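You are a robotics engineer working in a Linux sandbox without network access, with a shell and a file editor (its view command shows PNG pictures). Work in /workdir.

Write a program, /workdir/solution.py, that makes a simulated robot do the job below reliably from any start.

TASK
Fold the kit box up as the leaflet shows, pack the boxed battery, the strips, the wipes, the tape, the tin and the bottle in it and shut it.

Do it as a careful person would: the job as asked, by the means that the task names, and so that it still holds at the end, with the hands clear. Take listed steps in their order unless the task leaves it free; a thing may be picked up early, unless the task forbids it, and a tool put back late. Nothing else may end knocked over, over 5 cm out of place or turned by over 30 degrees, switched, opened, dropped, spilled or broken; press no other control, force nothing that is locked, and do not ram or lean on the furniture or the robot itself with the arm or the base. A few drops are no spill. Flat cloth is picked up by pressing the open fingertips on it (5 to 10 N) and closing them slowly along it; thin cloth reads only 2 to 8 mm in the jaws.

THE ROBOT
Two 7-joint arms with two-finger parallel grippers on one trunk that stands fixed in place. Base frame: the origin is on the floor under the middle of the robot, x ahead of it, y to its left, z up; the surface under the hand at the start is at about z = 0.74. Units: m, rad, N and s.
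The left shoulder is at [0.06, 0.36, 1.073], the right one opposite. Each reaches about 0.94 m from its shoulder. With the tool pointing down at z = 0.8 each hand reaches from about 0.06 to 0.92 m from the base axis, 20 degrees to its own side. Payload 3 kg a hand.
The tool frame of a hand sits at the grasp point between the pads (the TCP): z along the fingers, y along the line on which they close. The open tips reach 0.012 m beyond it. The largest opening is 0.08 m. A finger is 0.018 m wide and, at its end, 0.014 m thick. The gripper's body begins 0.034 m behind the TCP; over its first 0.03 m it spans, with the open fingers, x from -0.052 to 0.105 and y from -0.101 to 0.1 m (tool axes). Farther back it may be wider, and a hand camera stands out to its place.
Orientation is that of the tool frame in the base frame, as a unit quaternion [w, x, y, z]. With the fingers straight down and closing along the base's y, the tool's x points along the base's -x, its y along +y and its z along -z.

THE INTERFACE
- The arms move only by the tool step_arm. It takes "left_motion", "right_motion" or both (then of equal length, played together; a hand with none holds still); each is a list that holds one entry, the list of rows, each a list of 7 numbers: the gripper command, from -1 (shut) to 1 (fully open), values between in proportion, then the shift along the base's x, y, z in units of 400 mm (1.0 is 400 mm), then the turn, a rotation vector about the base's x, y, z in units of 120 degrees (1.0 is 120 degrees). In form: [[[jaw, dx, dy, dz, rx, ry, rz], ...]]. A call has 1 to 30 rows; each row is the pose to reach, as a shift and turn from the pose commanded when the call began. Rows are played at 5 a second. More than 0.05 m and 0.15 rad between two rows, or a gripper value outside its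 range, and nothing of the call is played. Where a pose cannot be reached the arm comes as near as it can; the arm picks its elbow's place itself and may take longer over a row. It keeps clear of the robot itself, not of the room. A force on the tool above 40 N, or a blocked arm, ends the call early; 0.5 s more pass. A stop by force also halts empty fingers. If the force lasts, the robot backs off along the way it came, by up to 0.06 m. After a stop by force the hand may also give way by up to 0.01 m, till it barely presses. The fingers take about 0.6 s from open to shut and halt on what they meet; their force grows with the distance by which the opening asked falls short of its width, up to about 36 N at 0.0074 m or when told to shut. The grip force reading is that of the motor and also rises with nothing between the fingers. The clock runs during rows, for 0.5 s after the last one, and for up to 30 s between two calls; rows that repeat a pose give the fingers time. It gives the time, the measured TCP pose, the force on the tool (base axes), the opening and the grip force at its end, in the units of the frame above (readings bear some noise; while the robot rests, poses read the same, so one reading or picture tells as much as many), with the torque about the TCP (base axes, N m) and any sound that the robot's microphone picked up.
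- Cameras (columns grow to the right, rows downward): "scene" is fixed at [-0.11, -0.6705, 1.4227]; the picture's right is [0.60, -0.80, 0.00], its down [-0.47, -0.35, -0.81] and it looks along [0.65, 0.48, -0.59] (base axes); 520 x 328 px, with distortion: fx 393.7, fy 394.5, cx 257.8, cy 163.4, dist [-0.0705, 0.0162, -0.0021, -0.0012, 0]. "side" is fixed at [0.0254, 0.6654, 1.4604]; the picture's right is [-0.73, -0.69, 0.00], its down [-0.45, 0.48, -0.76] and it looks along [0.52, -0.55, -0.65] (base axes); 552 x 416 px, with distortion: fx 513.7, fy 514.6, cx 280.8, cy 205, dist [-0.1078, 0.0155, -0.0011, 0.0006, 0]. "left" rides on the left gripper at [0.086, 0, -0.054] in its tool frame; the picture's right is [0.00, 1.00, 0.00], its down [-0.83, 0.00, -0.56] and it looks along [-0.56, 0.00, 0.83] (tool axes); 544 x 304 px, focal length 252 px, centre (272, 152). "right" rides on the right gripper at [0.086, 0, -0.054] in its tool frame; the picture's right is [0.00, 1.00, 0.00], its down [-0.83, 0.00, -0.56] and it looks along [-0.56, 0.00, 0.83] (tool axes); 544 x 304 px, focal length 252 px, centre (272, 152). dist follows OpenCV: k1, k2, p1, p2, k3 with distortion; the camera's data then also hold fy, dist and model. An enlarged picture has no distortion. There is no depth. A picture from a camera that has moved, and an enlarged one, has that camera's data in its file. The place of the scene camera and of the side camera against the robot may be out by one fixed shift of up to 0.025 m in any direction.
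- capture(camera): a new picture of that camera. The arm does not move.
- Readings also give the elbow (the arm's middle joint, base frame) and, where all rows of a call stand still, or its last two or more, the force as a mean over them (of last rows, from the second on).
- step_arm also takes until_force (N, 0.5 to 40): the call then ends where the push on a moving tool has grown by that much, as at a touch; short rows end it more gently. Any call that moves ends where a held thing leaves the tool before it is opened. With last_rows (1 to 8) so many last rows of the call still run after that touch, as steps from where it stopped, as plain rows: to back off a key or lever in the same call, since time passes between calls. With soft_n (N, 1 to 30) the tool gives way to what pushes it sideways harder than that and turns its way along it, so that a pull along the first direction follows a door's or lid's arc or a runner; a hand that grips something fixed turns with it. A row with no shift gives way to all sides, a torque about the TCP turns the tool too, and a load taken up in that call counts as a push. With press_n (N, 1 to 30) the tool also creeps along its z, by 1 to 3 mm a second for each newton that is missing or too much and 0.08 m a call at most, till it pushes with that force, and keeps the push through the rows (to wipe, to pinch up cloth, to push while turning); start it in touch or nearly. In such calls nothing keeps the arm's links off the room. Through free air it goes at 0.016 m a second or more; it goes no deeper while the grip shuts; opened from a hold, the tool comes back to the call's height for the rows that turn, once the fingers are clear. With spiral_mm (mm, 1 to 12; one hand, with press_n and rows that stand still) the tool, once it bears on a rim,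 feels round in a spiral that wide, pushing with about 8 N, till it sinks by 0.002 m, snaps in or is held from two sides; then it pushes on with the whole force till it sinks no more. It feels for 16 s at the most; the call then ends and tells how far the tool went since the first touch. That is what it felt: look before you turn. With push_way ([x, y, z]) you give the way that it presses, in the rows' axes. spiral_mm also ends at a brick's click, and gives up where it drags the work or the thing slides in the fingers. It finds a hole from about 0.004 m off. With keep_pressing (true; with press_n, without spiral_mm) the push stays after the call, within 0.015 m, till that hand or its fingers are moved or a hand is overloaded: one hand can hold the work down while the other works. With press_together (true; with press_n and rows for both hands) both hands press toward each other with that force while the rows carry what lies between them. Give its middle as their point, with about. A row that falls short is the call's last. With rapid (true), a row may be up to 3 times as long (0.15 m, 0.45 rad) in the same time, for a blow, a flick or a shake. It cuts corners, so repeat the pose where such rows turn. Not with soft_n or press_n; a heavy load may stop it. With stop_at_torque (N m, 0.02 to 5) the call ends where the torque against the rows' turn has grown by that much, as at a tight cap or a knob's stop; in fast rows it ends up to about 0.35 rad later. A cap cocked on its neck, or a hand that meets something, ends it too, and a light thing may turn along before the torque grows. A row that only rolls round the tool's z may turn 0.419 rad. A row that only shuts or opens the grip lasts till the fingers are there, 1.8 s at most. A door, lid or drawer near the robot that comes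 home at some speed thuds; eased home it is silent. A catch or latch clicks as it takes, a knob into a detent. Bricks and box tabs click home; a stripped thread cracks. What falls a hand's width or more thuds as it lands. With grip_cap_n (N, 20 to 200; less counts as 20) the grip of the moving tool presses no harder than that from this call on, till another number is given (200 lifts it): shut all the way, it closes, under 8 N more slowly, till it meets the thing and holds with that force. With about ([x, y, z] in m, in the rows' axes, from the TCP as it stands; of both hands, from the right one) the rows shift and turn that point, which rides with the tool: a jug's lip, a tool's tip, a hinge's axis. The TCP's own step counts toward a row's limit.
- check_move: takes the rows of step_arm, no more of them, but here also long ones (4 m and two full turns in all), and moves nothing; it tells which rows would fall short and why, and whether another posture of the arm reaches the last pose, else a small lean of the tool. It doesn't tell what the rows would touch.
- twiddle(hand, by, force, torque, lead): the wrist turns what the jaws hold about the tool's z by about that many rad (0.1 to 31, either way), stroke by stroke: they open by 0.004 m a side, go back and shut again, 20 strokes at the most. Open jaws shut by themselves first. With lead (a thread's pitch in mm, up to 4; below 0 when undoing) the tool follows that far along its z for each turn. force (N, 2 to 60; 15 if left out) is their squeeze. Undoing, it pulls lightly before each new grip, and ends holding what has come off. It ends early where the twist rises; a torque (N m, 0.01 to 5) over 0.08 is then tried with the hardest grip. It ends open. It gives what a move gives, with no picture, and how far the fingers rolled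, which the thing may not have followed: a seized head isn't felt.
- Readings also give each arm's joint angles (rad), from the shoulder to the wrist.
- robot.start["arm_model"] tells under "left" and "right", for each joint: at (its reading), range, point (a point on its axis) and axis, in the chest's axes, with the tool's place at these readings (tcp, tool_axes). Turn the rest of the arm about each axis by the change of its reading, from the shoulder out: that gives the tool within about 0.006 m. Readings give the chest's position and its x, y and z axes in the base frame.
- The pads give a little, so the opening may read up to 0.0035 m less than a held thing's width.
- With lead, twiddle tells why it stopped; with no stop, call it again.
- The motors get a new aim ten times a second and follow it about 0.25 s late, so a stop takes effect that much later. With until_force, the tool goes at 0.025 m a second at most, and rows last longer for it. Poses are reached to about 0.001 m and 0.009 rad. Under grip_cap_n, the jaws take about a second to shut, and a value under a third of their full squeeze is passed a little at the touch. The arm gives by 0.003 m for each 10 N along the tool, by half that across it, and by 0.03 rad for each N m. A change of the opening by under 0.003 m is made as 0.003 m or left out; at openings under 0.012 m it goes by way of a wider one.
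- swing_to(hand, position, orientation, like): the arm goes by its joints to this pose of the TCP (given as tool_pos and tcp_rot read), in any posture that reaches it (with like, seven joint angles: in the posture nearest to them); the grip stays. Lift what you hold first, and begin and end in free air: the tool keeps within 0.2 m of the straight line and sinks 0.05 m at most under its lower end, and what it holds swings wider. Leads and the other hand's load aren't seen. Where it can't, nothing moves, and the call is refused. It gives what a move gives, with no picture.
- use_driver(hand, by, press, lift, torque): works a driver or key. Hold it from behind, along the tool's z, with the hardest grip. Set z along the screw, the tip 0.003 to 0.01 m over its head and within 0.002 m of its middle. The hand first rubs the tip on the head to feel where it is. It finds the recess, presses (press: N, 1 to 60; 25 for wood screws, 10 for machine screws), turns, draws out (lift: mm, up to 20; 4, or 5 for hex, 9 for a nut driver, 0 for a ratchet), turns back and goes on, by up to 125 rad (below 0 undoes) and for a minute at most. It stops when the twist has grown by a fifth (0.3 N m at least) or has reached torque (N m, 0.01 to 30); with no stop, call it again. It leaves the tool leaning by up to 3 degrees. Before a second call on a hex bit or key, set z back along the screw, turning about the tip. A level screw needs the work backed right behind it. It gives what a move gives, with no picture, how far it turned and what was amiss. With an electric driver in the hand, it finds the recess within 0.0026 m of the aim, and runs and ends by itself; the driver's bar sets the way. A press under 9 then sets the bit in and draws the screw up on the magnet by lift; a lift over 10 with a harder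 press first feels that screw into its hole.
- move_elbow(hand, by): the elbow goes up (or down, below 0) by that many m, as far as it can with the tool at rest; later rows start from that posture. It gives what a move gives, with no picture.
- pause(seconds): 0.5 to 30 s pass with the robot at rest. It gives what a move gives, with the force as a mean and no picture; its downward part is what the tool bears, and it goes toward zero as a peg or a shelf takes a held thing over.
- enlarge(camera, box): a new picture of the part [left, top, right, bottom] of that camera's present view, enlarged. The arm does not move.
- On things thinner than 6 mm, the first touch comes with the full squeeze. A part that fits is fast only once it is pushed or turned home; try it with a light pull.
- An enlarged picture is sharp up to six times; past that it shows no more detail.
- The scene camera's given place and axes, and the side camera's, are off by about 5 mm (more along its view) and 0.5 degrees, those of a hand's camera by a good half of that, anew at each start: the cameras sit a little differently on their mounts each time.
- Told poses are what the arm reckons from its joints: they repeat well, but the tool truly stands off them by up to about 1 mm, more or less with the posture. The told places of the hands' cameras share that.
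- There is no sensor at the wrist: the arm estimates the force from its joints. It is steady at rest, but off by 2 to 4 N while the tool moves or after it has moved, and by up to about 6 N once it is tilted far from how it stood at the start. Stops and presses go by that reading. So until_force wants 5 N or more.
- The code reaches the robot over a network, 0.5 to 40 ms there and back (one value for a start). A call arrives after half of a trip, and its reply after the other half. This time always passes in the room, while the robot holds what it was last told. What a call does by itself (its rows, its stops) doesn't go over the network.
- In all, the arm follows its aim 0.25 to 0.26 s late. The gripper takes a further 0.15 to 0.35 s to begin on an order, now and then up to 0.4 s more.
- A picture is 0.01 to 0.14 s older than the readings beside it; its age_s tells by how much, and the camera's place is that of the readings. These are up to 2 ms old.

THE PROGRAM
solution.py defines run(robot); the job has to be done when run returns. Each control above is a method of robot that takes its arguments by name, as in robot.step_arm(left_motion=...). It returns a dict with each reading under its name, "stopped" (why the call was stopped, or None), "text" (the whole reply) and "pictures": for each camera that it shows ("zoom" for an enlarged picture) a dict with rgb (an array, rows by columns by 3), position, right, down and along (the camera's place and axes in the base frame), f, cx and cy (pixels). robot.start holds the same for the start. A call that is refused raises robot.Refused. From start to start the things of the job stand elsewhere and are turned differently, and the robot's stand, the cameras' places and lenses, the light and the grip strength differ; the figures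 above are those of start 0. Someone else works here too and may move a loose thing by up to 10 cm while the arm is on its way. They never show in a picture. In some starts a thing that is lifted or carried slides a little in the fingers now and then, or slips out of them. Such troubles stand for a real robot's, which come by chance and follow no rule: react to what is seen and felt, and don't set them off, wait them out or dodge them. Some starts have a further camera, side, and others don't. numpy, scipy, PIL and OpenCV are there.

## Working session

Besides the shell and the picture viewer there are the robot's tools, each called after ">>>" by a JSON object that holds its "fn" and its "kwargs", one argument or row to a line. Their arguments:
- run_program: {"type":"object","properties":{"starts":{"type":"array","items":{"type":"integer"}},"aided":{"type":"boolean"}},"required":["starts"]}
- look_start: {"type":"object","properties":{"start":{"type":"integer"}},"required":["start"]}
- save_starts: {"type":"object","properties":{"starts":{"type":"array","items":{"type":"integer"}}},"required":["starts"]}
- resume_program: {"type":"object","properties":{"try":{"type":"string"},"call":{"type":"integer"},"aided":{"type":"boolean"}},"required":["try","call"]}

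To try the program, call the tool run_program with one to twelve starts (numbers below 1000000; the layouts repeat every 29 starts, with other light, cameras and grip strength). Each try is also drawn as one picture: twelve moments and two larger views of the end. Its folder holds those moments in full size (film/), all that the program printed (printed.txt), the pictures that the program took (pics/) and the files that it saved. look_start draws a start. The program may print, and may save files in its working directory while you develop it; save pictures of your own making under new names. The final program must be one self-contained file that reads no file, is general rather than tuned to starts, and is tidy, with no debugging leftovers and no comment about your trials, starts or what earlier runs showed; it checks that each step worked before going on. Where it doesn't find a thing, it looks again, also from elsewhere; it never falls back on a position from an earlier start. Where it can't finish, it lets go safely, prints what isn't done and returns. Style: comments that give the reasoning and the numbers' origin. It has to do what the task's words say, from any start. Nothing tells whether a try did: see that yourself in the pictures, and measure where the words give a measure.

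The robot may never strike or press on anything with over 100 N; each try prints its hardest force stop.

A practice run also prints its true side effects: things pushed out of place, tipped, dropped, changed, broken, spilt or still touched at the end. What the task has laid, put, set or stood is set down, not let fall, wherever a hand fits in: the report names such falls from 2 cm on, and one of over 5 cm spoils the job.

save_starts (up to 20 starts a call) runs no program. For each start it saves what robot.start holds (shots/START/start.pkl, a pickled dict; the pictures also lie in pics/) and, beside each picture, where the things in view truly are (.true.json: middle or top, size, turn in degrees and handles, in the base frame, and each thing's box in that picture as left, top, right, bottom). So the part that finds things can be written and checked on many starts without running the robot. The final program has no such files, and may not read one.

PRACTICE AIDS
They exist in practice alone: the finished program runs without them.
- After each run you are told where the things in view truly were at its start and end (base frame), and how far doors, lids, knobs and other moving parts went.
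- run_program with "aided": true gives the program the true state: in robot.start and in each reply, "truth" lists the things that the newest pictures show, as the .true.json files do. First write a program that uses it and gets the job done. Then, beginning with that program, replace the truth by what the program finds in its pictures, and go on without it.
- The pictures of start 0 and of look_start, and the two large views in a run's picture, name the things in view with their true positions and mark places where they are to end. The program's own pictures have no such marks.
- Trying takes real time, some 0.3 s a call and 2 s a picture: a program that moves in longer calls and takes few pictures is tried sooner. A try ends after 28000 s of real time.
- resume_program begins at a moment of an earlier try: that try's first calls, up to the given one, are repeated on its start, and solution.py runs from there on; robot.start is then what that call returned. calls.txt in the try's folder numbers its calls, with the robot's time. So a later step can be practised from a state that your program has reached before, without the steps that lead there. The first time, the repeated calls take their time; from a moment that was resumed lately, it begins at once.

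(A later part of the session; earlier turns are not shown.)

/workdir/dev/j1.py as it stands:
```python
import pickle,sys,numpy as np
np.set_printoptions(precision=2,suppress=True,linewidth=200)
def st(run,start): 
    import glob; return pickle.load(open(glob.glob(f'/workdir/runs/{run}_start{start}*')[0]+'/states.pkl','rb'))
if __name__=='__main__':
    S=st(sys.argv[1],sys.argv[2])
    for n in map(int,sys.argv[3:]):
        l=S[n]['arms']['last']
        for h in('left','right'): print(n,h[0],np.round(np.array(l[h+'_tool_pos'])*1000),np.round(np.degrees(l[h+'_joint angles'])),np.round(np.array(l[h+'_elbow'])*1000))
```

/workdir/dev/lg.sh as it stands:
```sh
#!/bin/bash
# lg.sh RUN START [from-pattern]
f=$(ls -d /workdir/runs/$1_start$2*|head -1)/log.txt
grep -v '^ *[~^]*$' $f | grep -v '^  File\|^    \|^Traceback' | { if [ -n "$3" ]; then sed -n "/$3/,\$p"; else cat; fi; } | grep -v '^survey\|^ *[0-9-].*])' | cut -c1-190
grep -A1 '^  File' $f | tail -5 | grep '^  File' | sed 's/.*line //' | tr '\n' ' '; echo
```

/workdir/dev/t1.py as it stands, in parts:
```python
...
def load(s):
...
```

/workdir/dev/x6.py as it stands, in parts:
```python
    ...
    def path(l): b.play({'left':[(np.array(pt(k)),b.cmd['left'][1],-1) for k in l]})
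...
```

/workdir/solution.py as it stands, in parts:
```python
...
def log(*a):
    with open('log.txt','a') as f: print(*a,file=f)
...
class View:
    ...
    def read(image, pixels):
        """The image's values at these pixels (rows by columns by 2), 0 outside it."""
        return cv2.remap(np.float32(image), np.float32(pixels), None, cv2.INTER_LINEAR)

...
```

```bash
cd /workdir; dev/lg.sh 075 325 '==== wipes' | head -70; echo; dev/lg.sh 075 295 '==== strips' | head -32
```

```text
==== wipes #403 t=733
grasp wipes [556. 390. 749.] 36 cost 0.3 left -144 68.0 True
  seen wipes [(0.97, [0.1, 0.4, 0.0], 0)] ([-106.0, -278.0, 9.0], 0)
#410 gripped: t=746 l(-106.4,-277.9,6.5) F(0,1,0) op44.7 
#414 check share 0.82 +-0.8 moved [1.4, 0.1],-0.2 err [1.4, 0.6],0.0
in hand wipes [(0.68, [0.1, 0.5, 0.0], 1)]
#416 set: t=755 l(50.0,5.0,10.0) F(-1,2,2) op44.7 off(-1,-1,-0d,tilt0) 
  seen wipes [(0.89, [6.1, -1.4, 0.0], 1)] ([50.0, 5.0, 12.0], 0)
==== tape #420 t=759
aside tape [ 316.         -412.02880233  750.        ] 0 0.5073306828996271
grasp tape [ 286. -386.  750.] 0 cost 4.0 right 180 66.0 False
  seen tape [(0.94, [0.9, 0.3, 0.0], 0)] ([98.0, 519.0, 10.0], 0)
#426 gripped: t=773 r(97.9,517.3,9.0) F(0,-1,-1) op42.2 off(-1,-1,-0d,tilt0) 
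in hand tape [(0.72, [-1.3, -0.5, 0.0], 0)]
#432 set: t=780 r(66.0,541.0,9.3) F(0,0,-2) op42.2 off(-1,-1,-0d,tilt0) 
grasp tape [ 316. -412.  750.] 180 cost 0.1 right 180 66.0 True
  seen tape [(0.95, [0.7, 0.3, 0.0], 0)] ([65.0, 540.0, 10.0], 0)
#440 gripped: t=791 r(63.6,538.7,6.6) F(-2,1,2) op42.2 off(-1,-1,-0d,tilt0) 
#445 check share 0.82 +-0.8 moved [-2.3, -0.9],0.6 err [-0.9, -0.3],0.5
in hand tape [(0.64, [9.8, -1.4, 0.0], -85)]
#449 set: t=806 r(52.2,-57.0,15.7) F(-0,0,3) op42.2 
  seen tape [(0.79, [2.5, 2.1, 0.0], 0)] ([53.0, -56.0, 13.0], 0)
!!!! UPSET Upset('the tape is not in its place') ['pack']
==== tape #453 t=810
   #456 left hand out of reach, approached as far as the arm can: row 4 (row 4: the arm would meet the other arm; short by 0.024 m and 0.017 rad)
!!!! UPSET Upset('out of reach') ['inspect', 'stand_back', 'go', 'play']
==== tape #456 t=815
#463 inspect share 0.98 +-0.5 moved [1.3, 0.5],-0.7 err [0.5, 0.2],-0.2 front=88/89 near wing=96/89
plan [380.  24.] 180 ['tape'] 5.1
aside tape [376.         277.97119767 750.        ] 0 1.7200287205789855
grasp tape [382. 181. 753.] 0 cost 103.8 left 105 66.0 True
!!!! UPSET Upset('there is no room to take the tape') ['make_room', 'put_aside', 'pick']
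==== tape #463 t=825
#469 inspect share 0.98 +-0.5 moved [0.3, -0.0],0.1 err [0.8, 0.2],-0.2 front=88/89 near wing=96/89
plan [380.  24.] 180 ['tape'] 5.1
aside tape [376.         277.97119767 750.        ] 0 1.7156113105863597
grasp tape [382. 182. 753.] 0 cost 103.8 left 105 66.0 True
!!!! UPSET Upset('there is no room to take the tape') ['make_room', 'put_aside', 'pick']
==== tape #469 t=832
#475 inspect share 0.98 +-0.5 moved [-0.1, -0.0],-0.0 err [0.7, 0.1],-0.2 front=88/89 near wing=96/89
plan [380.  24.] 180 ['tape'] 5.1
aside tape [376.         277.97119767 750.        ] 0 1.712972446870996
grasp tape [382. 182. 753.] 0 cost 103.8 left 105 66.0 True
!!!! UPSET Upset('there is no room to take the tape') ['make_room', 'put_aside', 'pick']
==== tape #475 t=840
#481 inspect share 0.98 +-0.4 moved [-0.3, 0.0],-0.0 err [0.4, 0.2],-0.2 front=88/89 near wing=96/89
plan [380.  24.] 180 ['tape'] 5.1
aside tape [376.         277.97119767 750.        ] 0 1.7154349997237024
grasp tape [382. 182. 753.] 0 cost 103.8 left 105 66.0 True
!!!! UPSET Upset('there is no room to take the tape') ['make_room', 'put_aside', 'pick']


==== strips #405 t=740
grasp strips [ 407. -486.  748.] 69 cost 0.6 right -111 62.0 True
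  seen strips [(0.96, [-0.1, 0.8, 0.0], 0)] ([79.0, 537.0, 8.0], 0)
#411 gripped: t=752 r(78.9,536.2,6.6) F(-1,2,0) op38.6 lid=3
#416 check share 0.96 +-0.5 moved [-0.6, -0.6],0.1 err [-0.2, 0.1],0.1
in hand strips [(0.63, [6.7, -0.2, 0.0], 2)]
#420 set: t=767 r(-5.3,33.1,14.3) F(-3,2,-1) op38.4 
  seen strips [(0.82, [0.3, 2.0, 0.0], 0)] ([-5.0, 34.0, 11.0], 0)
!!!! UPSET Upset('the strips is not in its place') ['pack']
==== strips #424 t=771
#429 inspect share 0.99 +-0.4 moved [0.7, 0.6],-0.1 err [0.4, 0.8],0.2 near wing=96/88
plan [516.  46.] 177 [] -9.9
==== wipes #429 t=778
grasp wipes [461. 304. 749.] 0 cost 0.0 left 180 68.0 True
  seen wipes [(0.97, [0.5, -0.3, 0.0], 0)] ([68.0, -256.0, 9.0], 0)
#435 gripped: t=789 l(67.1,-255.1,7.1) F(0,-0,1) op44.7 
#439 check share 0.90 +-0.7 moved [-0.1, 0.3],-0.0 err [0.4, 1.0],-0.1
in hand wipes [(0.65, [0.6, 0.8, 0.0], 1)]
#441 set: t=797 l(49.3,4.7,10.1) F(-1,-0,1) op44.7 
  seen wipes [(0.93, [2.1, -0.3, 0.0], 3)] ([49.0, 5.0, 12.0], 0)
==== tape #445 t=802
grasp tape [ 439. -599.  750.] 0 cost 0.0 right 180 66.0 True
  seen tape [(0.96, [-0.4, -0.3, 0.0], 0)] ([43.0, 648.0, 10.0], 0)
#451 gripped: t=814 r(43.3,648.5,7.5) F(-2,0,0) op43.3 
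#456 check share 0.87 +-0.8 moved [-1.0, -1.2],0.5 err [-0.7, -0.2],0.4
in hand tape [(0.68, [1.8, -0.2, 0.0], -87)]
#458 set: t=826 r(52.4,-49.3,10.5) F(-2,0,0) op43.3 
  seen tape [(0.65, [0.2, 0.9, 0.0], 0)] ([53.0, -50.0, 13.0], 0)
==== tin #462 t=830
grasp tin [608. 294. 749.] 0 cost 0.0 left 180 62.0 True
  seen tin [(0.79, [-3.1, -1.8, 0.0], 0)] ([-82.0, -253.0, 9.0], 0)
#469 gripped: t=843 l(-79.1,-251.1,6.4) F(-1,-1,2) op39.1 
```

```bash
cd /workdir; dev/lg.sh 075 298 '==== count' | head -120
```

```text
==== count #533 t=923
plan [531.  37.] 180 [] -10.0
   unwound right [-1.6  0.6  2.   2.4 -0.4  1.2  0.8] [ 0.6 -0.2 -0.2  2.5  0.   1.1  0.4]
#537 inspect share 0.97 +-0.5 moved [0.3, 0.9],-0.4 err [1.1, 1.1],-0.1 inner=92/88 front=88/89 top=88/91 near wing=96/88
count battery [0.75, 0.88]
count strips [0.86, 0.86]
count wipes [0.82, 0.74]
count tape [0.87, 0.87]
count tin [0.73, 0.53]
count bottle [0.9, 0.87]
==== lid #537 t=932
plan [531.  36.] 180 [] -10.0
#540 check share 0.85 +-0.9 moved [-0.8, -0.5],-0.0 err [0.3, 0.6],-0.2
#545 over: t=952 r(0.3,-11.0,150.0) F(-0,2,-0) op0.0 l(-0.2,-97.6,38.3) F(-1,-1,-0) op0.0 lid=48
#546 straddle: t=958 r(-0.2,55.9,59.7) F(-0,2,0) op79.9 l(-0.2,-98.0,38.3) F(-1,-1,-0) op0.0 back=91 lid=71
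#549 tucked: t=965 l(0.2,-84.5,57.8) F(-0,-1,1) op0.0 r(-0.2,55.6,60.2) F(1,2,-0) op80.0 flap=99 lid=75 back=87
#550 follow: t=966 r(0.1,54.6,56.2) F(0,2,1) op79.9 l(-0.1,-84.4,58.1) F(-1,-1,1) op0.0 lid=81
#552 off flap: t=970 l(0.4,-54.3,101.0) F(0,0,0) op0.0 r(0.0,54.5,56.4) F(0,1,0) op80.0 flap=92
   #553 left hand out of reach, approached as far as the arm can: row 9 (row 9: the arm would meet the other arm; short by 0.005 m and 0.0 rad)
!!!! UPSET Upset('out of reach') ['shut', 'move', 'play']
==== lid #553 t=972
   unwound left [ 2.1  1.  -1.8  2.3  0.9  1.5 -0.2] [ 0.6 -0.2 -0.1  2.4  0.1  1.1  0.4]
#559 inspect share 0.99 +-0.5 moved [0.6, -0.1],0.1 err [0.8, 0.5],0.1 inner=92/89 near wing=96/88 back=51 lid=46/48
lid slope 185.5 0.13
plan [468. 108.] 180 [] 0.7
#563 check share 0.91 +-0.6 moved [0.6, -1.8],-0.0 err [1.5, -1.3],-0.2
#565 pinched: t=995 r(109.5,49.9,22.4) F(1,3,3) op2.7 off(3,0,0d,tilt3) RBe=93 back=23 Rwing=106 lid=44
#566 slid: t=999 r(109.1,49.7,22.4) F(1,-1,-1) op2.7 off(2,0,1d,tilt3) 
#570 inspect share 0.66 +-0.5 moved [3.0, 1.5],0.3 err [2.0, 1.5],-0.1 inner=92/89 front=88/89 back=46 lid=43/43
#570 inspect share 0.64 +-0.6 moved [2.9, 1.4],0.1 err [1.9, 1.4],-0.2 inner=92/89
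!!!! UPSET Upset('the box is not seen as it should be') ['make_room', 'inspect']
==== lid #570 t=1005
#575 inspect share 0.97 +-0.5 moved [2.4, 1.5],0.5 err [1.4, 1.5],0.1 inner=92/89 front=88/89 flap=78/75 back=24 lid=43/43
lid slope 171.0 0.21
plan [466. 106.] 180 [] -9.2
#578 check share 0.82 +-0.7 moved [-0.8, -1.2],-0.0 err [0.6, 0.3],0.1
#582 over: t=1026 r(-0.2,-11.4,152.8) F(-1,-1,4) op0.0 l(-0.3,-97.8,38.6) F(-2,-1,-1) op0.0 flap=75 lid=85 Lwing=131
   #583 STOP stopped in row 24 (right hand): the force on the tool passed its limit at 49 N (the readings are from after the stop); the commanded pose is now the measured on
!!!! UPSET Upset('stopped in row 24 (right hand): the force on the tool passed its limit at 49 N (the readings are from a ['shut', 'move', 'play']
==== lid #583 t=1031
#588 inspect share 0.94 +-0.4 moved [0.5, 4.3],-0.2 err [1.1, 1.6],-0.4 front=88/89 flap=55/75 back=26 lid=68/70
lid slope 185.5 0.25
plan [466. 103.] 180 [] -9.3
#591 check share 0.62 +-0.9 moved [0.8, -1.4],0.3 err [1.8, 0.2],-0.2
#595 over: t=1053 r(-0.2,-10.6,149.5) F(1,-1,1) op0.0 l(-0.2,-98.5,38.9) F(-0,0,0) op0.0 off(-2,-0,0d,tilt0) flap=80 lid=83 Rs=92
#596 straddle: t=1059 r(0.1,55.7,59.4) F(-0,1,-1) op80.0 l(-0.3,-98.5,38.9) F(-1,0,0) op0.0 off(-2,-0,0d,tilt0) back=6 RBe=94
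#599 tucked: t=1067 l(0.3,-84.6,57.4) F(-1,0,1) op0.0 r(0.0,55.4,59.4) F(0,0,-1) op80.0 off(-2,-0,0d,tilt0) 
#600 follow: t=1068 r(0.0,54.5,55.7) F(-1,-0,-1) op80.0 l(0.4,-84.4,57.6) F(-1,0,1) op0.0 off(-2,-0,0d,tilt0) 
#602 off flap: t=1071 l(-0.1,-54.2,101.8) F(-2,1,1) op0.0 r(0.2,54.6,55.8) F(-1,-0,-1) op80.0 off(-2,-0,0d,tilt0) 
#603 pressed: t=1076 l(-0.3,-58.4,57.0) F(-1,1,-0) op0.0 r(0.1,54.6,55.7) F(-1,-0,-1) op80.0 off(-2,-0,0d,tilt0) 
#611 inspect share 0.99 +-0.5 moved [-0.7, 1.0],-0.2 err [1.1, 1.2],-0.3 far side=91 flap=91/64 back=6 lid=41/43
lid slope 185.5 0.22
!!!! UPSET Upset('the lid has not stayed shut') ['shut']
==== lid #611 t=1095
#616 inspect share 0.99 +-0.5 moved [0.2, -0.1],0.0 err [1.3, 1.1],-0.3 far side=91 front=88/89 flap=93/64
lid slope 185.5 0.23
plan [466. 104.] 180 [] -9.2
#619 check share 0.74 +-1.0 moved [0.5, -0.8],0.4 err [1.8, 0.3],0.0
#624 over: t=1119 r(0.1,-11.3,150.9) F(-1,1,0) op0.0 l(0.5,-97.5,38.0) F(-1,-0,1) op0.0 off(-2,1,0d,tilt0) flap=84 lid=80
#625 straddle: t=1125 r(-0.4,54.1,60.3) F(-1,-1,1) op80.0 l(0.5,-97.6,38.0) F(-1,0,0) op0.0 off(-2,1,0d,tilt0) 
#628 tucked: t=1131 l(0.2,-83.9,57.3) F(1,-0,1) op0.0 r(-0.4,54.6,60.2) F(-0,-1,1) op80.0 off(-2,1,0d,tilt0) 
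#629 follow: t=1132 r(0.1,53.7,56.4) F(-1,-1,1) op80.0 l(0.1,-83.9,57.4) F(0,-0,1) op0.0 off(-2,1,0d,tilt0) 
#631 off flap: t=1136 l(0.2,-53.9,101.5) F(-1,0,1) op0.0 r(-0.3,53.9,56.5) F(-0,-1,1) op80.0 off(-2,1,0d,tilt0) 
#632 pressed: t=1140 l(-0.3,-57.5,56.7) F(1,1,-0) op0.0 r(-0.4,54.0,56.5) F(-1,-1,0) op80.0 off(-2,1,0d,tilt0) 
#640 inspect share 0.98 +-0.5 moved [-0.4, 1.2],-0.3 err [1.3, 0.5],-0.2 far side=91 front=88/89 flap=92/65 back=5 lid=41/43
lid slope 185.5 0.23
!!!! UPSET Upset('the lid has not stayed shut') ['shut']
==== lid #640 t=1159
#645 inspect share 0.98 +-0.5 moved [-0.0, -0.1],-0.0 err [1.3, 0.4],-0.2 far side=91 flap=95/65
lid slope 185.5 0.23
plan [466. 104.] 181 [] -9.2
#648 check share 0.74 +-1.0 moved [0.5, -0.7],0.3 err [1.8, -0.3],0.0
#653 over: t=1183 r(-0.0,-11.3,150.4) F(-2,1,-0) op0.0 l(0.2,-97.9,38.7) F(-2,1,-0) op0.0 off(-2,0,0d,tilt0) 
#654 straddle: t=1189 r(0.2,55.6,60.3) F(1,-1,-0) op80.0 l(0.1,-98.0,38.7) F(-1,1,0) op0.0 off(-2,0,0d,tilt0) 
#657 tucked: t=1195 l(0.3,-84.2,57.6) F(-1,1,-0) op0.0 r(0.1,54.9,60.0) F(1,-1,0) op80.0 off(-2,0,0d,tilt0) 
#658 follow: t=1196 r(0.5,53.8,56.5) F(2,-0,0) op80.0 l(0.3,-84.0,57.9) F(-1,1,-0) op0.0 off(-2,0,0d,tilt0) 
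#660 off flap: t=1200 l(-0.1,-54.1,101.8) F(-2,1,1) op0.0 r(0.4,53.7,56.4) F(2,-1,0) op80.0 off(-2,0,0d,tilt0) 
#661 pressed: t=1204 l(0.6,-58.2,56.9) F(-1,0,1) op0.0 r(0.4,53.8,56.5) F(2,-1,0) op80.0 off(-2,0,0d,tilt0) 
#669 inspect share 0.98 +-0.5 moved [-0.4, 1.1],-0.3 err [1.3, 0.8],-0.2 far side=91 flap=92/65 back=5 lid=41/42
lid slope 185.5 0.23
!!!! UPSET Upset('the lid has not stayed shut') ['shut']
```

```bash
cd /workdir; python3 dev/j1.py 075 298 533 534 535 537 538 540 541 543 545 546 547 548 549 550 551 552 553 554 555 556 557; echo; python3 - <<'E'
import pickle,numpy as np,sys
sys.path.insert(0,'dev')
exec(open('solution.py').read())
for s in (295,299,301,303,304,305,307,308,309):
    st=pickle.load(open(f'runs/075_start{s}/states.pkl','rb'))
    import re
    L=open(f'runs/075_start{s}/log.txt').read()
    n=int(re.findall(r'#(\d+) pressed',L)[-1])
    last=st[n]['arms']['last']
    print(s,n,np.round(np.degrees(last['left_joint angles'])),np.round(np.degrees(last['right_joint angles'])),np.round(np.array(last['left_elbow'])*1000),np.round(np.array(last['right_elbow'])*1000), st[n]['job']['box'][2]['origin'].round())
E
```

```text
533 l [ 432.  400. 1030.] [ 18. -22. -23. 145. -10.  68.   2.] [  23.  406. 1394.]
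533 r [591.  -4. 838.] [-16.  55.  58. 103. -57.  57. -23.] [ 353. -373. 1217.]
534 l [ 434.  147. 1011.] [ 32. -10.  -5. 138.   5.  63.  25.] [  86.  352. 1398.]
534 r [ 434. -193. 1012.] [-90.  32. 116. 140. -23.  68.  43.] [ 134. -495. 1361.]
535 l [ 434.  147. 1011.] [ 32. -10.  -5. 138.   5.  63.  25.] [  85.  352. 1399.]
535 r [ 434. -193. 1013.] [ 32. -14.  -9. 141.   3.  64.  21.] [  71. -369. 1399.]
537 l [ 434.  147. 1011.] [ 32. -10.  -5. 138.   5.  63.  25.] [  85.  352. 1399.]
537 r [ 434. -193. 1013.] [ 32. -14.  -9. 141.   3.  64.  21.] [  71. -369. 1399.]
538 l [532. 155. 968.] [  59.    4.  -46.  136.   65.   53. -125.] [ 152.  324. 1384.]
538 r [ 528. -292.  969.] [ 28.  -2. -30. 139.  45.  53. -32.] [ 132. -368. 1391.]
540 l [532. 155. 968.] [  59.    4.  -46.  136.   65.   53. -125.] [ 152.  324. 1384.]
540 r [ 528. -292.  969.] [ 28.  -2. -30. 139.  45.  53. -32.] [ 132. -368. 1391.]
541 l [532. 151. 787.] [  50.   35.  -36.  129.   93.   61. -149.] [ 248.  211. 1295.]
541 r [ 528. -292.  969.] [ 28.  -2. -30. 139.  45.  53. -32.] [ 132. -368. 1391.]
543 l [533. 143. 787.] [  51.   35.  -36.  129.   94.   60. -149.] [ 246.  209. 1295.]
543 r [ 529. -291.  816.] [ 27.  22. -26. 136.  69.  49. -56.] [ 243. -308. 1338.]
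545 l [533. 142. 787.] [  51.   35.  -36.  129.   94.   60. -149.] [ 246.  209. 1295.]
545 r [532.  46. 902.] [ 56.  24. -16. 115.  21.  38.  26.] [ 193. -208. 1330.]
546 l [533. 143. 787.] [  51.   35.  -36.  129.   94.   60. -149.] [ 246.  209. 1295.]
546 r [531. -24. 811.] [ 35.  28.   0. 124.  56.  23. -15.] [ 242. -232. 1312.]
547 l [533. 162. 845.] [  65.   24.  -46.  133.   71.   43. -127.] [ 190.  219. 1337.]
547 r [531. -24. 811.] [ 35.  28.   0. 124.  56.  23. -15.] [ 242. -232. 1312.]
548 l [532. 140. 831.] [  65.   27.  -43.  132.   74.   42. -127.] [ 194.  205. 1327.]
548 r [531. -24. 811.] [ 35.  28.   0. 124.  56.  23. -15.] [ 242. -232. 1312.]
549 l [532. 126. 809.] [  65.   31.  -41.  130.   79.   42. -129.] [ 201.  186. 1311.]
549 r [531. -24. 811.] [ 35.  28.   0. 124.  56.  23. -15.] [ 242. -232. 1312.]
550 l [532. 126. 809.] [  65.   31.  -41.  130.   78.   42. -129.] [ 201.  186. 1311.]
550 r [531. -22. 808.] [ 41.  29.  -5. 124.  47.  23.  -5.] [ 235. -218. 1309.]
551 l [533. 146. 813.] [  64.   30.  -42.  131.   77.   43. -130.] [ 203.  195. 1316.]
551 r [531. -22. 808.] [ 41.  29.  -5. 124.  47.  23.  -6.] [ 235. -218. 1309.]
552 l [532.  96. 852.] [  69.   26.  -43.  130.   71.   41. -120.] [ 180.  201. 1332.]
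552 r [531. -22. 808.] [ 41.  29.  -5. 124.  47.  23.  -6.] [ 235. -218. 1309.]
553 l [533.  99. 837.] [  86.   41.  -62.  129.   86.   56. -125.] [ 149.  128. 1285.]
553 r [531. -22. 807.] [ 41.  29.  -5. 123.  47.  23.  -5.] [ 235. -218. 1309.]
554 l [532.  99. 866.] [  89.   37.  -66.  130.   81.   55. -122.] [ 138.  142. 1303.]
554 r [531. -22. 807.] [ 41.  29.  -5. 123.  47.  23.  -5.] [ 235. -218. 1309.]
555 l [532.  99. 866.] [  89.   37.  -66.  130.   81.   55. -122.] [ 139.  142. 1303.]
555 r [531. -22. 837.] [ 42.  25.  -7. 125.  43.  25.  -2.] [ 220. -227. 1325.]
556 l [ 436.  148. 1012.] [ 120.   55. -106.  133.   52.   88.  -13.] [   5.  109. 1274.]
556 r [ 432. -192. 1012.] [ 40. -14. -17. 141.   1.  64.  24.] [  75. -378. 1399.]
557 l [ 436.  148. 1013.] [ 36. -10.  -8. 137.   5.  63.  25.] [  87.  355. 1398.]
557 r [ 432. -192. 1011.] [ 40. -14. -17. 141.   1.  64.  24.] [  76. -378. 1399.]

295 516 [ 153.  -36. -133.  137.   -2.   12.  -77.] [ 27.  28.  11. 127.  34.  16.   6.] [ 292.  409. 1298.] [ 250. -246. 1313.] [516.  47. 740.]
299 549 [  45.   25.  -26.  132.   69.   36. -129.] [ 45.  35.  -4. 114.  39.  25.   6.] [ 229.  243. 1327.] [ 240. -189. 1285.] [537. 114. 740.]
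301 529 [  43.   25.  -13.  131.   70.   28. -121.] [  7.  29.  26. 131.  14.  14.  16.] [ 222.  232. 1326.] [ 273. -296. 1312.] [515.  23. 740.]
303 476 [  22.   23.   -1.  133.   60.   28. -123.] [ 41.  33.  -1. 116.  39.  23.   6.] [ 245.  287. 1332.] [ 244. -201. 1291.] [536.  97. 740.]
304 534 [ 137.  -36. -126.  146.  -20.   11.  -68.] [ 47.  29.  -2. 125.  45.  17.   5.] [ 270.  466. 1300.] [ 215. -198. 1311.] [481.  97. 740.]
305 609 [ 164.  -34. -136.  138.    2.    7.  -71.] [ 74.  29. -38. 132.  72.  32. -23.] [ 293.  366. 1302.] [ 166. -171. 1317.] [488.  -9. 740.]
307 488 [ 157.  -34. -133.  141.    0.    6.  -72.] [ 36.  26.   1. 129.  45.  20.  -7.] [ 287.  392. 1305.] [ 231. -233. 1320.] [503.  31. 740.]
308 508 [ 150.  -32. -130.  150.  -10.   -0.  -63.] [-94. -33. 137. 130.  75.  35. -21.] [ 275.  411. 1314.] [ 132. -143. 1306.] [454.  48. 740.]
309 534 [ 131.  -31. -124.  153.   -2.    6.  -82.] [ 39.  32.   9. 120.  30.  18.  15.] [ 244.  467. 1321.] [ 238. -202. 1296.] [472. 146. 740.]
```

```bash
cd /workdir; for s in 295 325 298 299 301 303 304 305 307 308 309; do echo "== $s"; dev/lg.sh 075 $s '==== front' | sed '/engaged/q' | grep 'preload\|lifted\|inspect\|UPSET\|down' | cut -c1-170; done
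```

```text
== 295
#157 down 3.3: t=293 l(0.1,-212.2,1.0) F(-1,0,2) op0.0 
#160 preload: t=297 l(0.3,-206.8,0.9) F(-0,-12,3) op0.0 r(0.0,20.2,3.5) F(0,3,26) op0.0 
#161 lifted: t=303 l(0.4,-168.6,73.8) F(-1,-1,1) op0.0 top=6 front=5
!!!! UPSET Upset('out of reach') ['fold_front', 'raise_front', 'move', 'play']
#169 inspect share 0.97 +-0.4 moved [1.4, 0.0],0.3 err [1.2, 0.2],0.2 front=2/5 top=11/6
#189 inspect share 0.97 +-0.4 moved [-0.3, -0.2],-0.0 err [0.9, -0.0],0.2 top=11/6
#200 inspect share 0.98 +-0.4 moved [1.4, 1.3],0.2 err [0.5, 0.3],0.4 top=11/6 front=2/5
#218 inspect share 0.96 +-0.4 moved [-0.3, 1.0],0.2 err [1.2, 0.3],0.2 top=11/6 front=2/6 inner=2/-2
== 325
#157 down 3.3: t=290 l(0.6,-212.6,0.9) F(-1,1,1) op0.0 
#160 preload: t=294 l(0.5,-207.4,0.8) F(-3,-11,-0) op0.0 r(-0.7,19.8,3.3) F(0,5,25) op0.0 
#161 lifted: t=300 l(0.6,-168.6,73.5) F(-1,0,0) op0.0 inner=-2 top=6
#166 inspect share 0.98 +-0.4 moved [1.0, -0.4],0.2 err [0.3, -0.4],0.4 front=-6/0 top=12/6 inner=7/-2
!!!! UPSET Upset('the front wall did not come up') ['fold_front']
#171 inspect share 0.97 +-0.4 moved [-0.1, 0.0],-0.0 err [0.2, -0.4],0.4 inner=4/-2 front=-4/0 top=10/6
#186 down 3.3: t=332 l(0.6,-212.6,0.5) F(-1,-0,1) op0.0 
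#189 preload: t=335 l(-0.1,-206.1,1.6) F(-2,-11,1) op0.0 r(-0.4,19.5,3.2) F(2,5,24) op0.0 
#190 lifted: t=342 l(0.1,-167.2,74.2) F(-1,-4,1) op0.0 inner=10 top=23 front=33
#195 inspect share 0.98 +-0.4 moved [1.4, 0.1],0.1 err [0.8, 0.1],0.3 inner=1/0 front=13/12
== 298
#207 down 3.2: t=359 l(0.6,-212.5,0.9) F(-1,1,2) op0.0 
#210 preload: t=362 l(0.5,-207.4,0.6) F(1,-13,2) op0.0 r(-0.3,19.5,3.3) F(0,4,26) op0.0 
#211 lifted: t=369 l(0.4,-167.3,73.8) F(-2,2,0) op0.0 inner=-2 top=6
#216 inspect share 0.98 +-0.4 moved [0.9, -0.3],0.1 err [0.6, -0.3],0.3 front=-6/0 top=12/6 inner=6/-2
!!!! UPSET Upset('the front wall did not come up') ['fold_front']
#221 inspect share 0.97 +-0.4 moved [-0.2, -0.0],0.0 err [0.4, -0.3],0.3 inner=6/-2 front=-6/0 top=12/6
#236 down 3.3: t=400 l(1.2,-212.9,0.8) F(-1,-0,2) op0.0 
#239 preload: t=404 l(0.8,-205.6,1.1) F(-1,-10,2) op0.0 r(-1.1,19.8,3.3) F(1,4,24) op0.0 
#240 lifted: t=410 l(0.8,-167.4,73.8) F(-1,-4,2) op0.0 inner=10 top=23 front=33
#245 inspect share 0.99 +-0.4 moved [1.1, 1.3],0.1 err [1.8, 0.1],0.0 inner=2/0 front=12/12 top=10/8
== 299
#237 down 2.9: t=416 l(0.7,-211.7,0.2) F(4,-0,7) op0.0 
#240 preload: t=419 l(0.0,-207.6,0.2) F(4,-12,8) op0.0 r(-0.4,19.2,2.8) F(1,5,24) op0.0 
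!!!! UPSET Upset('stopped in row 27 (right hand): the force on the tool passed its limit at 40 N (the readings are from a ['fold_front', 'raise_front', 'move', 'play']
#247 inspect share 0.98 +-0.4 moved [-0.1, 6.5],0.1 err [1.4, 1.1],0.0 near side=90/82 front=-2/0 top=10/8 inner=2/-1
#262 down 3.4: t=452 l(0.5,-212.3,1.0) F(2,-2,1) op0.0 
#265 preload: t=456 l(0.1,-204.8,1.1) F(1,-12,1) op0.0 r(0.5,19.2,3.3) F(1,4,25) op0.0 
#266 lifted: t=462 l(0.5,-166.7,73.4) F(2,-5,-1) op0.0 inner=10 top=25 front=33
#271 inspect share 0.99 +-0.4 moved [2.0, 1.7],0.3 err [1.7, 1.4],0.1 near side=90/82 inner=-1/0 top=5/10 front=16/13
== 301
#146 down 3.1: t=261 l(0.1,-212.0,0.7) F(1,1,1) op0.0 
#149 preload: t=264 l(0.2,-207.3,0.9) F(-0,-12,2) op0.0 r(-0.4,19.6,3.7) F(2,6,25) op0.0 
#150 lifted: t=270 l(0.9,-167.4,74.0) F(0,-0,1) op0.0 inner=-2 top=7
#155 inspect share 0.98 +-0.4 moved [1.4, 0.3],0.1 err [0.5, 1.2],-0.1 front=2/0 top=4/7
!!!! UPSET Upset('the front wall did not come up') ['fold_front']
#160 inspect share 0.99 +-0.4 moved [0.1, -0.0],-0.0 err [0.6, 1.2],-0.1 top=6/7
#175 down 3.3: t=302 l(-0.3,-211.8,1.2) F(-0,0,2) op0.0 
#178 preload: t=306 l(-0.3,-206.6,1.1) F(-0,-13,4) op0.0 r(-0.5,19.8,3.6) F(0,6,26) op0.0 
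#179 lifted: t=312 l(0.5,-168.1,73.0) F(2,-3,0) op0.0 inner=10 top=25 front=33
#184 inspect share 0.99 +-0.4 moved [1.9, 0.5],0.1 err [0.4, 0.5],0.2 front=15/12 top=6/9
== 303
#157 down 3.3: t=291 l(0.7,-211.8,0.5) F(-0,0,0) op0.0 off(1,-1,0d,tilt0) 
#160 preload: t=295 l(0.3,-207.4,0.9) F(1,-11,2) op0.0 r(0.1,19.2,4.2) F(1,4,24) op0.0 off(1,-1,0d,tilt0) 
#161 lifted: t=301 l(0.9,-167.3,73.5) F(1,-2,-0) op0.0 off(1,-1,0d,tilt0) inner=-2 top=6 front=3
#166 inspect share 0.99 +-0.4 moved [2.2, -0.5],0.1 err [-0.2, 0.3],-0.1 near side=90/86 front=-1/4 top=14/6 inner=2/-2
== 304
#219 down 3.0: t=391 l(-0.1,-212.4,0.7) F(1,-0,-0) op0.0 
#222 preload: t=395 l(-0.0,-207.4,0.8) F(-1,-12,-0) op0.0 r(-0.9,19.8,4.5) F(-0,5,25) op0.0 
#223 lifted: t=401 l(0.0,-168.5,73.2) F(0,-0,-0) op0.0 inner=-2 top=6
#228 inspect share 1.00 +-0.5 moved [1.1, -0.6],0.1 err [0.6, -0.0],0.1 near side=81/87 front=-4/-0 top=11/6 inner=4/-2
!!!! UPSET Upset('the front wall did not come up') ['fold_front']
#233 inspect share 0.99 +-0.5 moved [0.1, -0.1],0.0 err [0.7, -0.1],0.1 near side=81/87 top=11/6 inner=6/-2 front=-5/-0
#248 down 3.3: t=433 l(0.5,-211.6,0.5) F(1,0,-1) op0.0 
#251 preload: t=437 l(0.4,-205.8,0.8) F(0,-11,1) op0.0 r(-1.0,19.8,4.4) F(1,4,25) op0.0 
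#252 lifted: t=443 l(0.2,-167.6,73.6) F(1,-4,0) op0.0 inner=10 top=22 front=34
#257 inspect share 1.00 +-0.4 moved [1.2, 1.1],0.2 err [0.3, -0.7],0.4 near side=81/87 top=6/8 inner=0/0 front=15/13
== 305
#262 down 2.8: t=438 l(0.6,-212.5,0.2) F(0,-0,1) op0.0 
#265 preload: t=442 l(0.2,-205.9,0.4) F(1,-12,3) op0.0 r(0.2,19.5,3.4) F(0,4,24) op0.0 
#266 lifted: t=448 l(0.2,-166.4,73.5) F(1,-1,-1) op0.0 inner=-2 top=7
#271 inspect share 0.98 +-0.4 moved [0.5, -0.1],0.2 err [1.0, -0.9],0.2 near side=87/84 top=9/7 inner=-5/-2
!!!! UPSET Upset('the front wall did not come up') ['fold_front']
#276 inspect share 0.99 +-0.4 moved [-0.2, -0.1],-0.0 err [0.8, -1.0],0.2 near side=87/84 inner=-2/-2
#287 inspect share 0.98 +-0.4 moved [0.7, 0.9],-0.4 err [0.7, -0.1],-0.2 near side=87/84
#302 down 3.2: t=497 l(0.2,-212.3,0.9) F(-1,-1,1) op0.0 off(-2,0,1d,tilt0) 
#305 preload: t=501 l(-0.0,-205.5,0.4) F(3,-12,0) op0.0 r(-0.0,20.5,3.1) F(0,6,25) op0.0 off(-2,0,1d,tilt0) 
#306 lifted: t=507 l(-0.3,-166.0,73.4) F(-0,-2,-0) op0.0 off(-2,0,1d,tilt0) inner=10 top=24 front=34
#311 inspect share 0.98 +-0.4 moved [-0.1, 0.1],0.3 err [0.5, -0.1],0.2 near side=87/84 top=3/9 front=16/13 inner=1/0
== 307
#157 down 3.4: t=291 l(0.5,-212.4,1.2) F(0,3,-0) op0.0 
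#160 preload: t=295 l(0.9,-207.5,0.7) F(2,-10,1) op0.0 r(-0.3,19.7,3.5) F(1,4,24) op0.0 
#161 lifted: t=301 l(0.6,-167.2,74.1) F(1,1,-1) op0.0 inner=-2 top=8
#166 inspect share 0.98 +-0.4 moved [1.3, 0.8],0.2 err [-0.3, 2.0],-0.1 near side=90/85 top=8/8
!!!! UPSET Upset('the front wall did not come up') ['fold_front']
#171 inspect share 0.98 +-0.5 moved [0.2, -0.1],0.0 err [-0.1, 1.9],-0.0 near side=90/85 inner=3/-2 front=-3/0
#186 down 3.6: t=333 l(0.6,-211.8,0.8) F(-1,2,-2) op0.0 
#189 preload: t=336 l(0.4,-206.0,1.0) F(-2,-13,0) op0.0 r(0.5,20.0,3.5) F(-0,5,25) op0.0 
#190 lifted: t=343 l(0.5,-166.7,73.2) F(2,-1,0) op0.0 inner=10 top=26 front=32
#195 inspect share 0.99 +-0.4 moved [2.1, 1.8],0.2 err [0.1, 2.0],-0.3 near side=90/85 inner=1/0 front=14/12 top=5/10
== 308
#157 down 3.4: t=280 l(0.7,-211.7,1.2) F(-1,0,1) op0.0 
#160 preload: t=283 l(0.2,-206.8,0.5) F(-1,-11,0) op0.0 r(-0.1,19.7,3.4) F(1,4,26) op0.0 
#161 lifted: t=290 l(0.6,-168.1,74.2) F(-1,-1,-1) op0.0 inner=-2 top=6
#166 inspect share 0.98 +-0.4 moved [1.4, 0.6],0.2 err [0.5, 0.9],-0.4 top=6/6 inner=-3/-2
!!!! UPSET Upset('the front wall did not come up') ['fold_front']
#171 inspect share 0.99 +-0.4 moved [-0.2, -0.1],-0.0 err [0.3, 0.8],-0.4 front=-2/0 top=9/6 inner=-0/-2
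#186 down 3.4: t=322 l(0.1,-212.5,0.7) F(-2,-0,-1) op0.0 
#189 preload: t=325 l(0.1,-206.4,1.1) F(-2,-11,-0) op0.0 r(0.2,19.6,3.6) F(1,5,25) op0.0 
#190 lifted: t=331 l(0.1,-168.5,73.9) F(-2,-5,-0) op0.0 inner=11 top=22 front=33
#195 inspect share 0.98 +-0.4 moved [1.7, 0.8],0.2 err [-0.1, 0.8],-0.1 front=14/12 top=2/7
== 309
#203 down 3.4: t=354 l(0.6,-212.3,1.1) F(-0,2,1) op0.0 
#206 preload: t=357 l(0.6,-206.9,0.9) F(1,-11,0) op0.0 r(0.4,19.8,3.4) F(1,4,24) op0.0 
#207 lifted: t=363 l(0.2,-168.5,73.7) F(3,-1,1) op0.0 inner=-2 top=4 front=2
#212 inspect share 0.99 +-0.4 moved [1.4, 0.6],0.3 err [0.0, 0.4],-0.2 near side=90/85 top=8/5 inner=-3/-2
!!!! UPSET Upset('the front wall did not come up') ['fold_front']
#217 inspect share 0.98 +-0.4 moved [-0.3, -0.3],-0.0 err [-0.3, 0.1],-0.2 near side=90/85 inner=2/-2 top=10/5 front=-2/2
#232 down 3.4: t=395 l(0.4,-212.2,0.7) F(-1,-0,1) op0.0 
#235 preload: t=399 l(1.0,-204.6,1.1) F(2,-11,0) op0.0 r(-0.4,20.5,3.5) F(1,5,25) op0.0 
#236 lifted: t=405 l(1.1,-166.8,73.6) F(2,-3,0) op0.0 inner=9 top=18 front=38
#241 inspect share 0.99 +-0.4 moved [1.0, 0.7],0.0 err [0.2, 0.1],-0.2 near side=90/85 inner=-0/0 top=5/6 front=17/15
```

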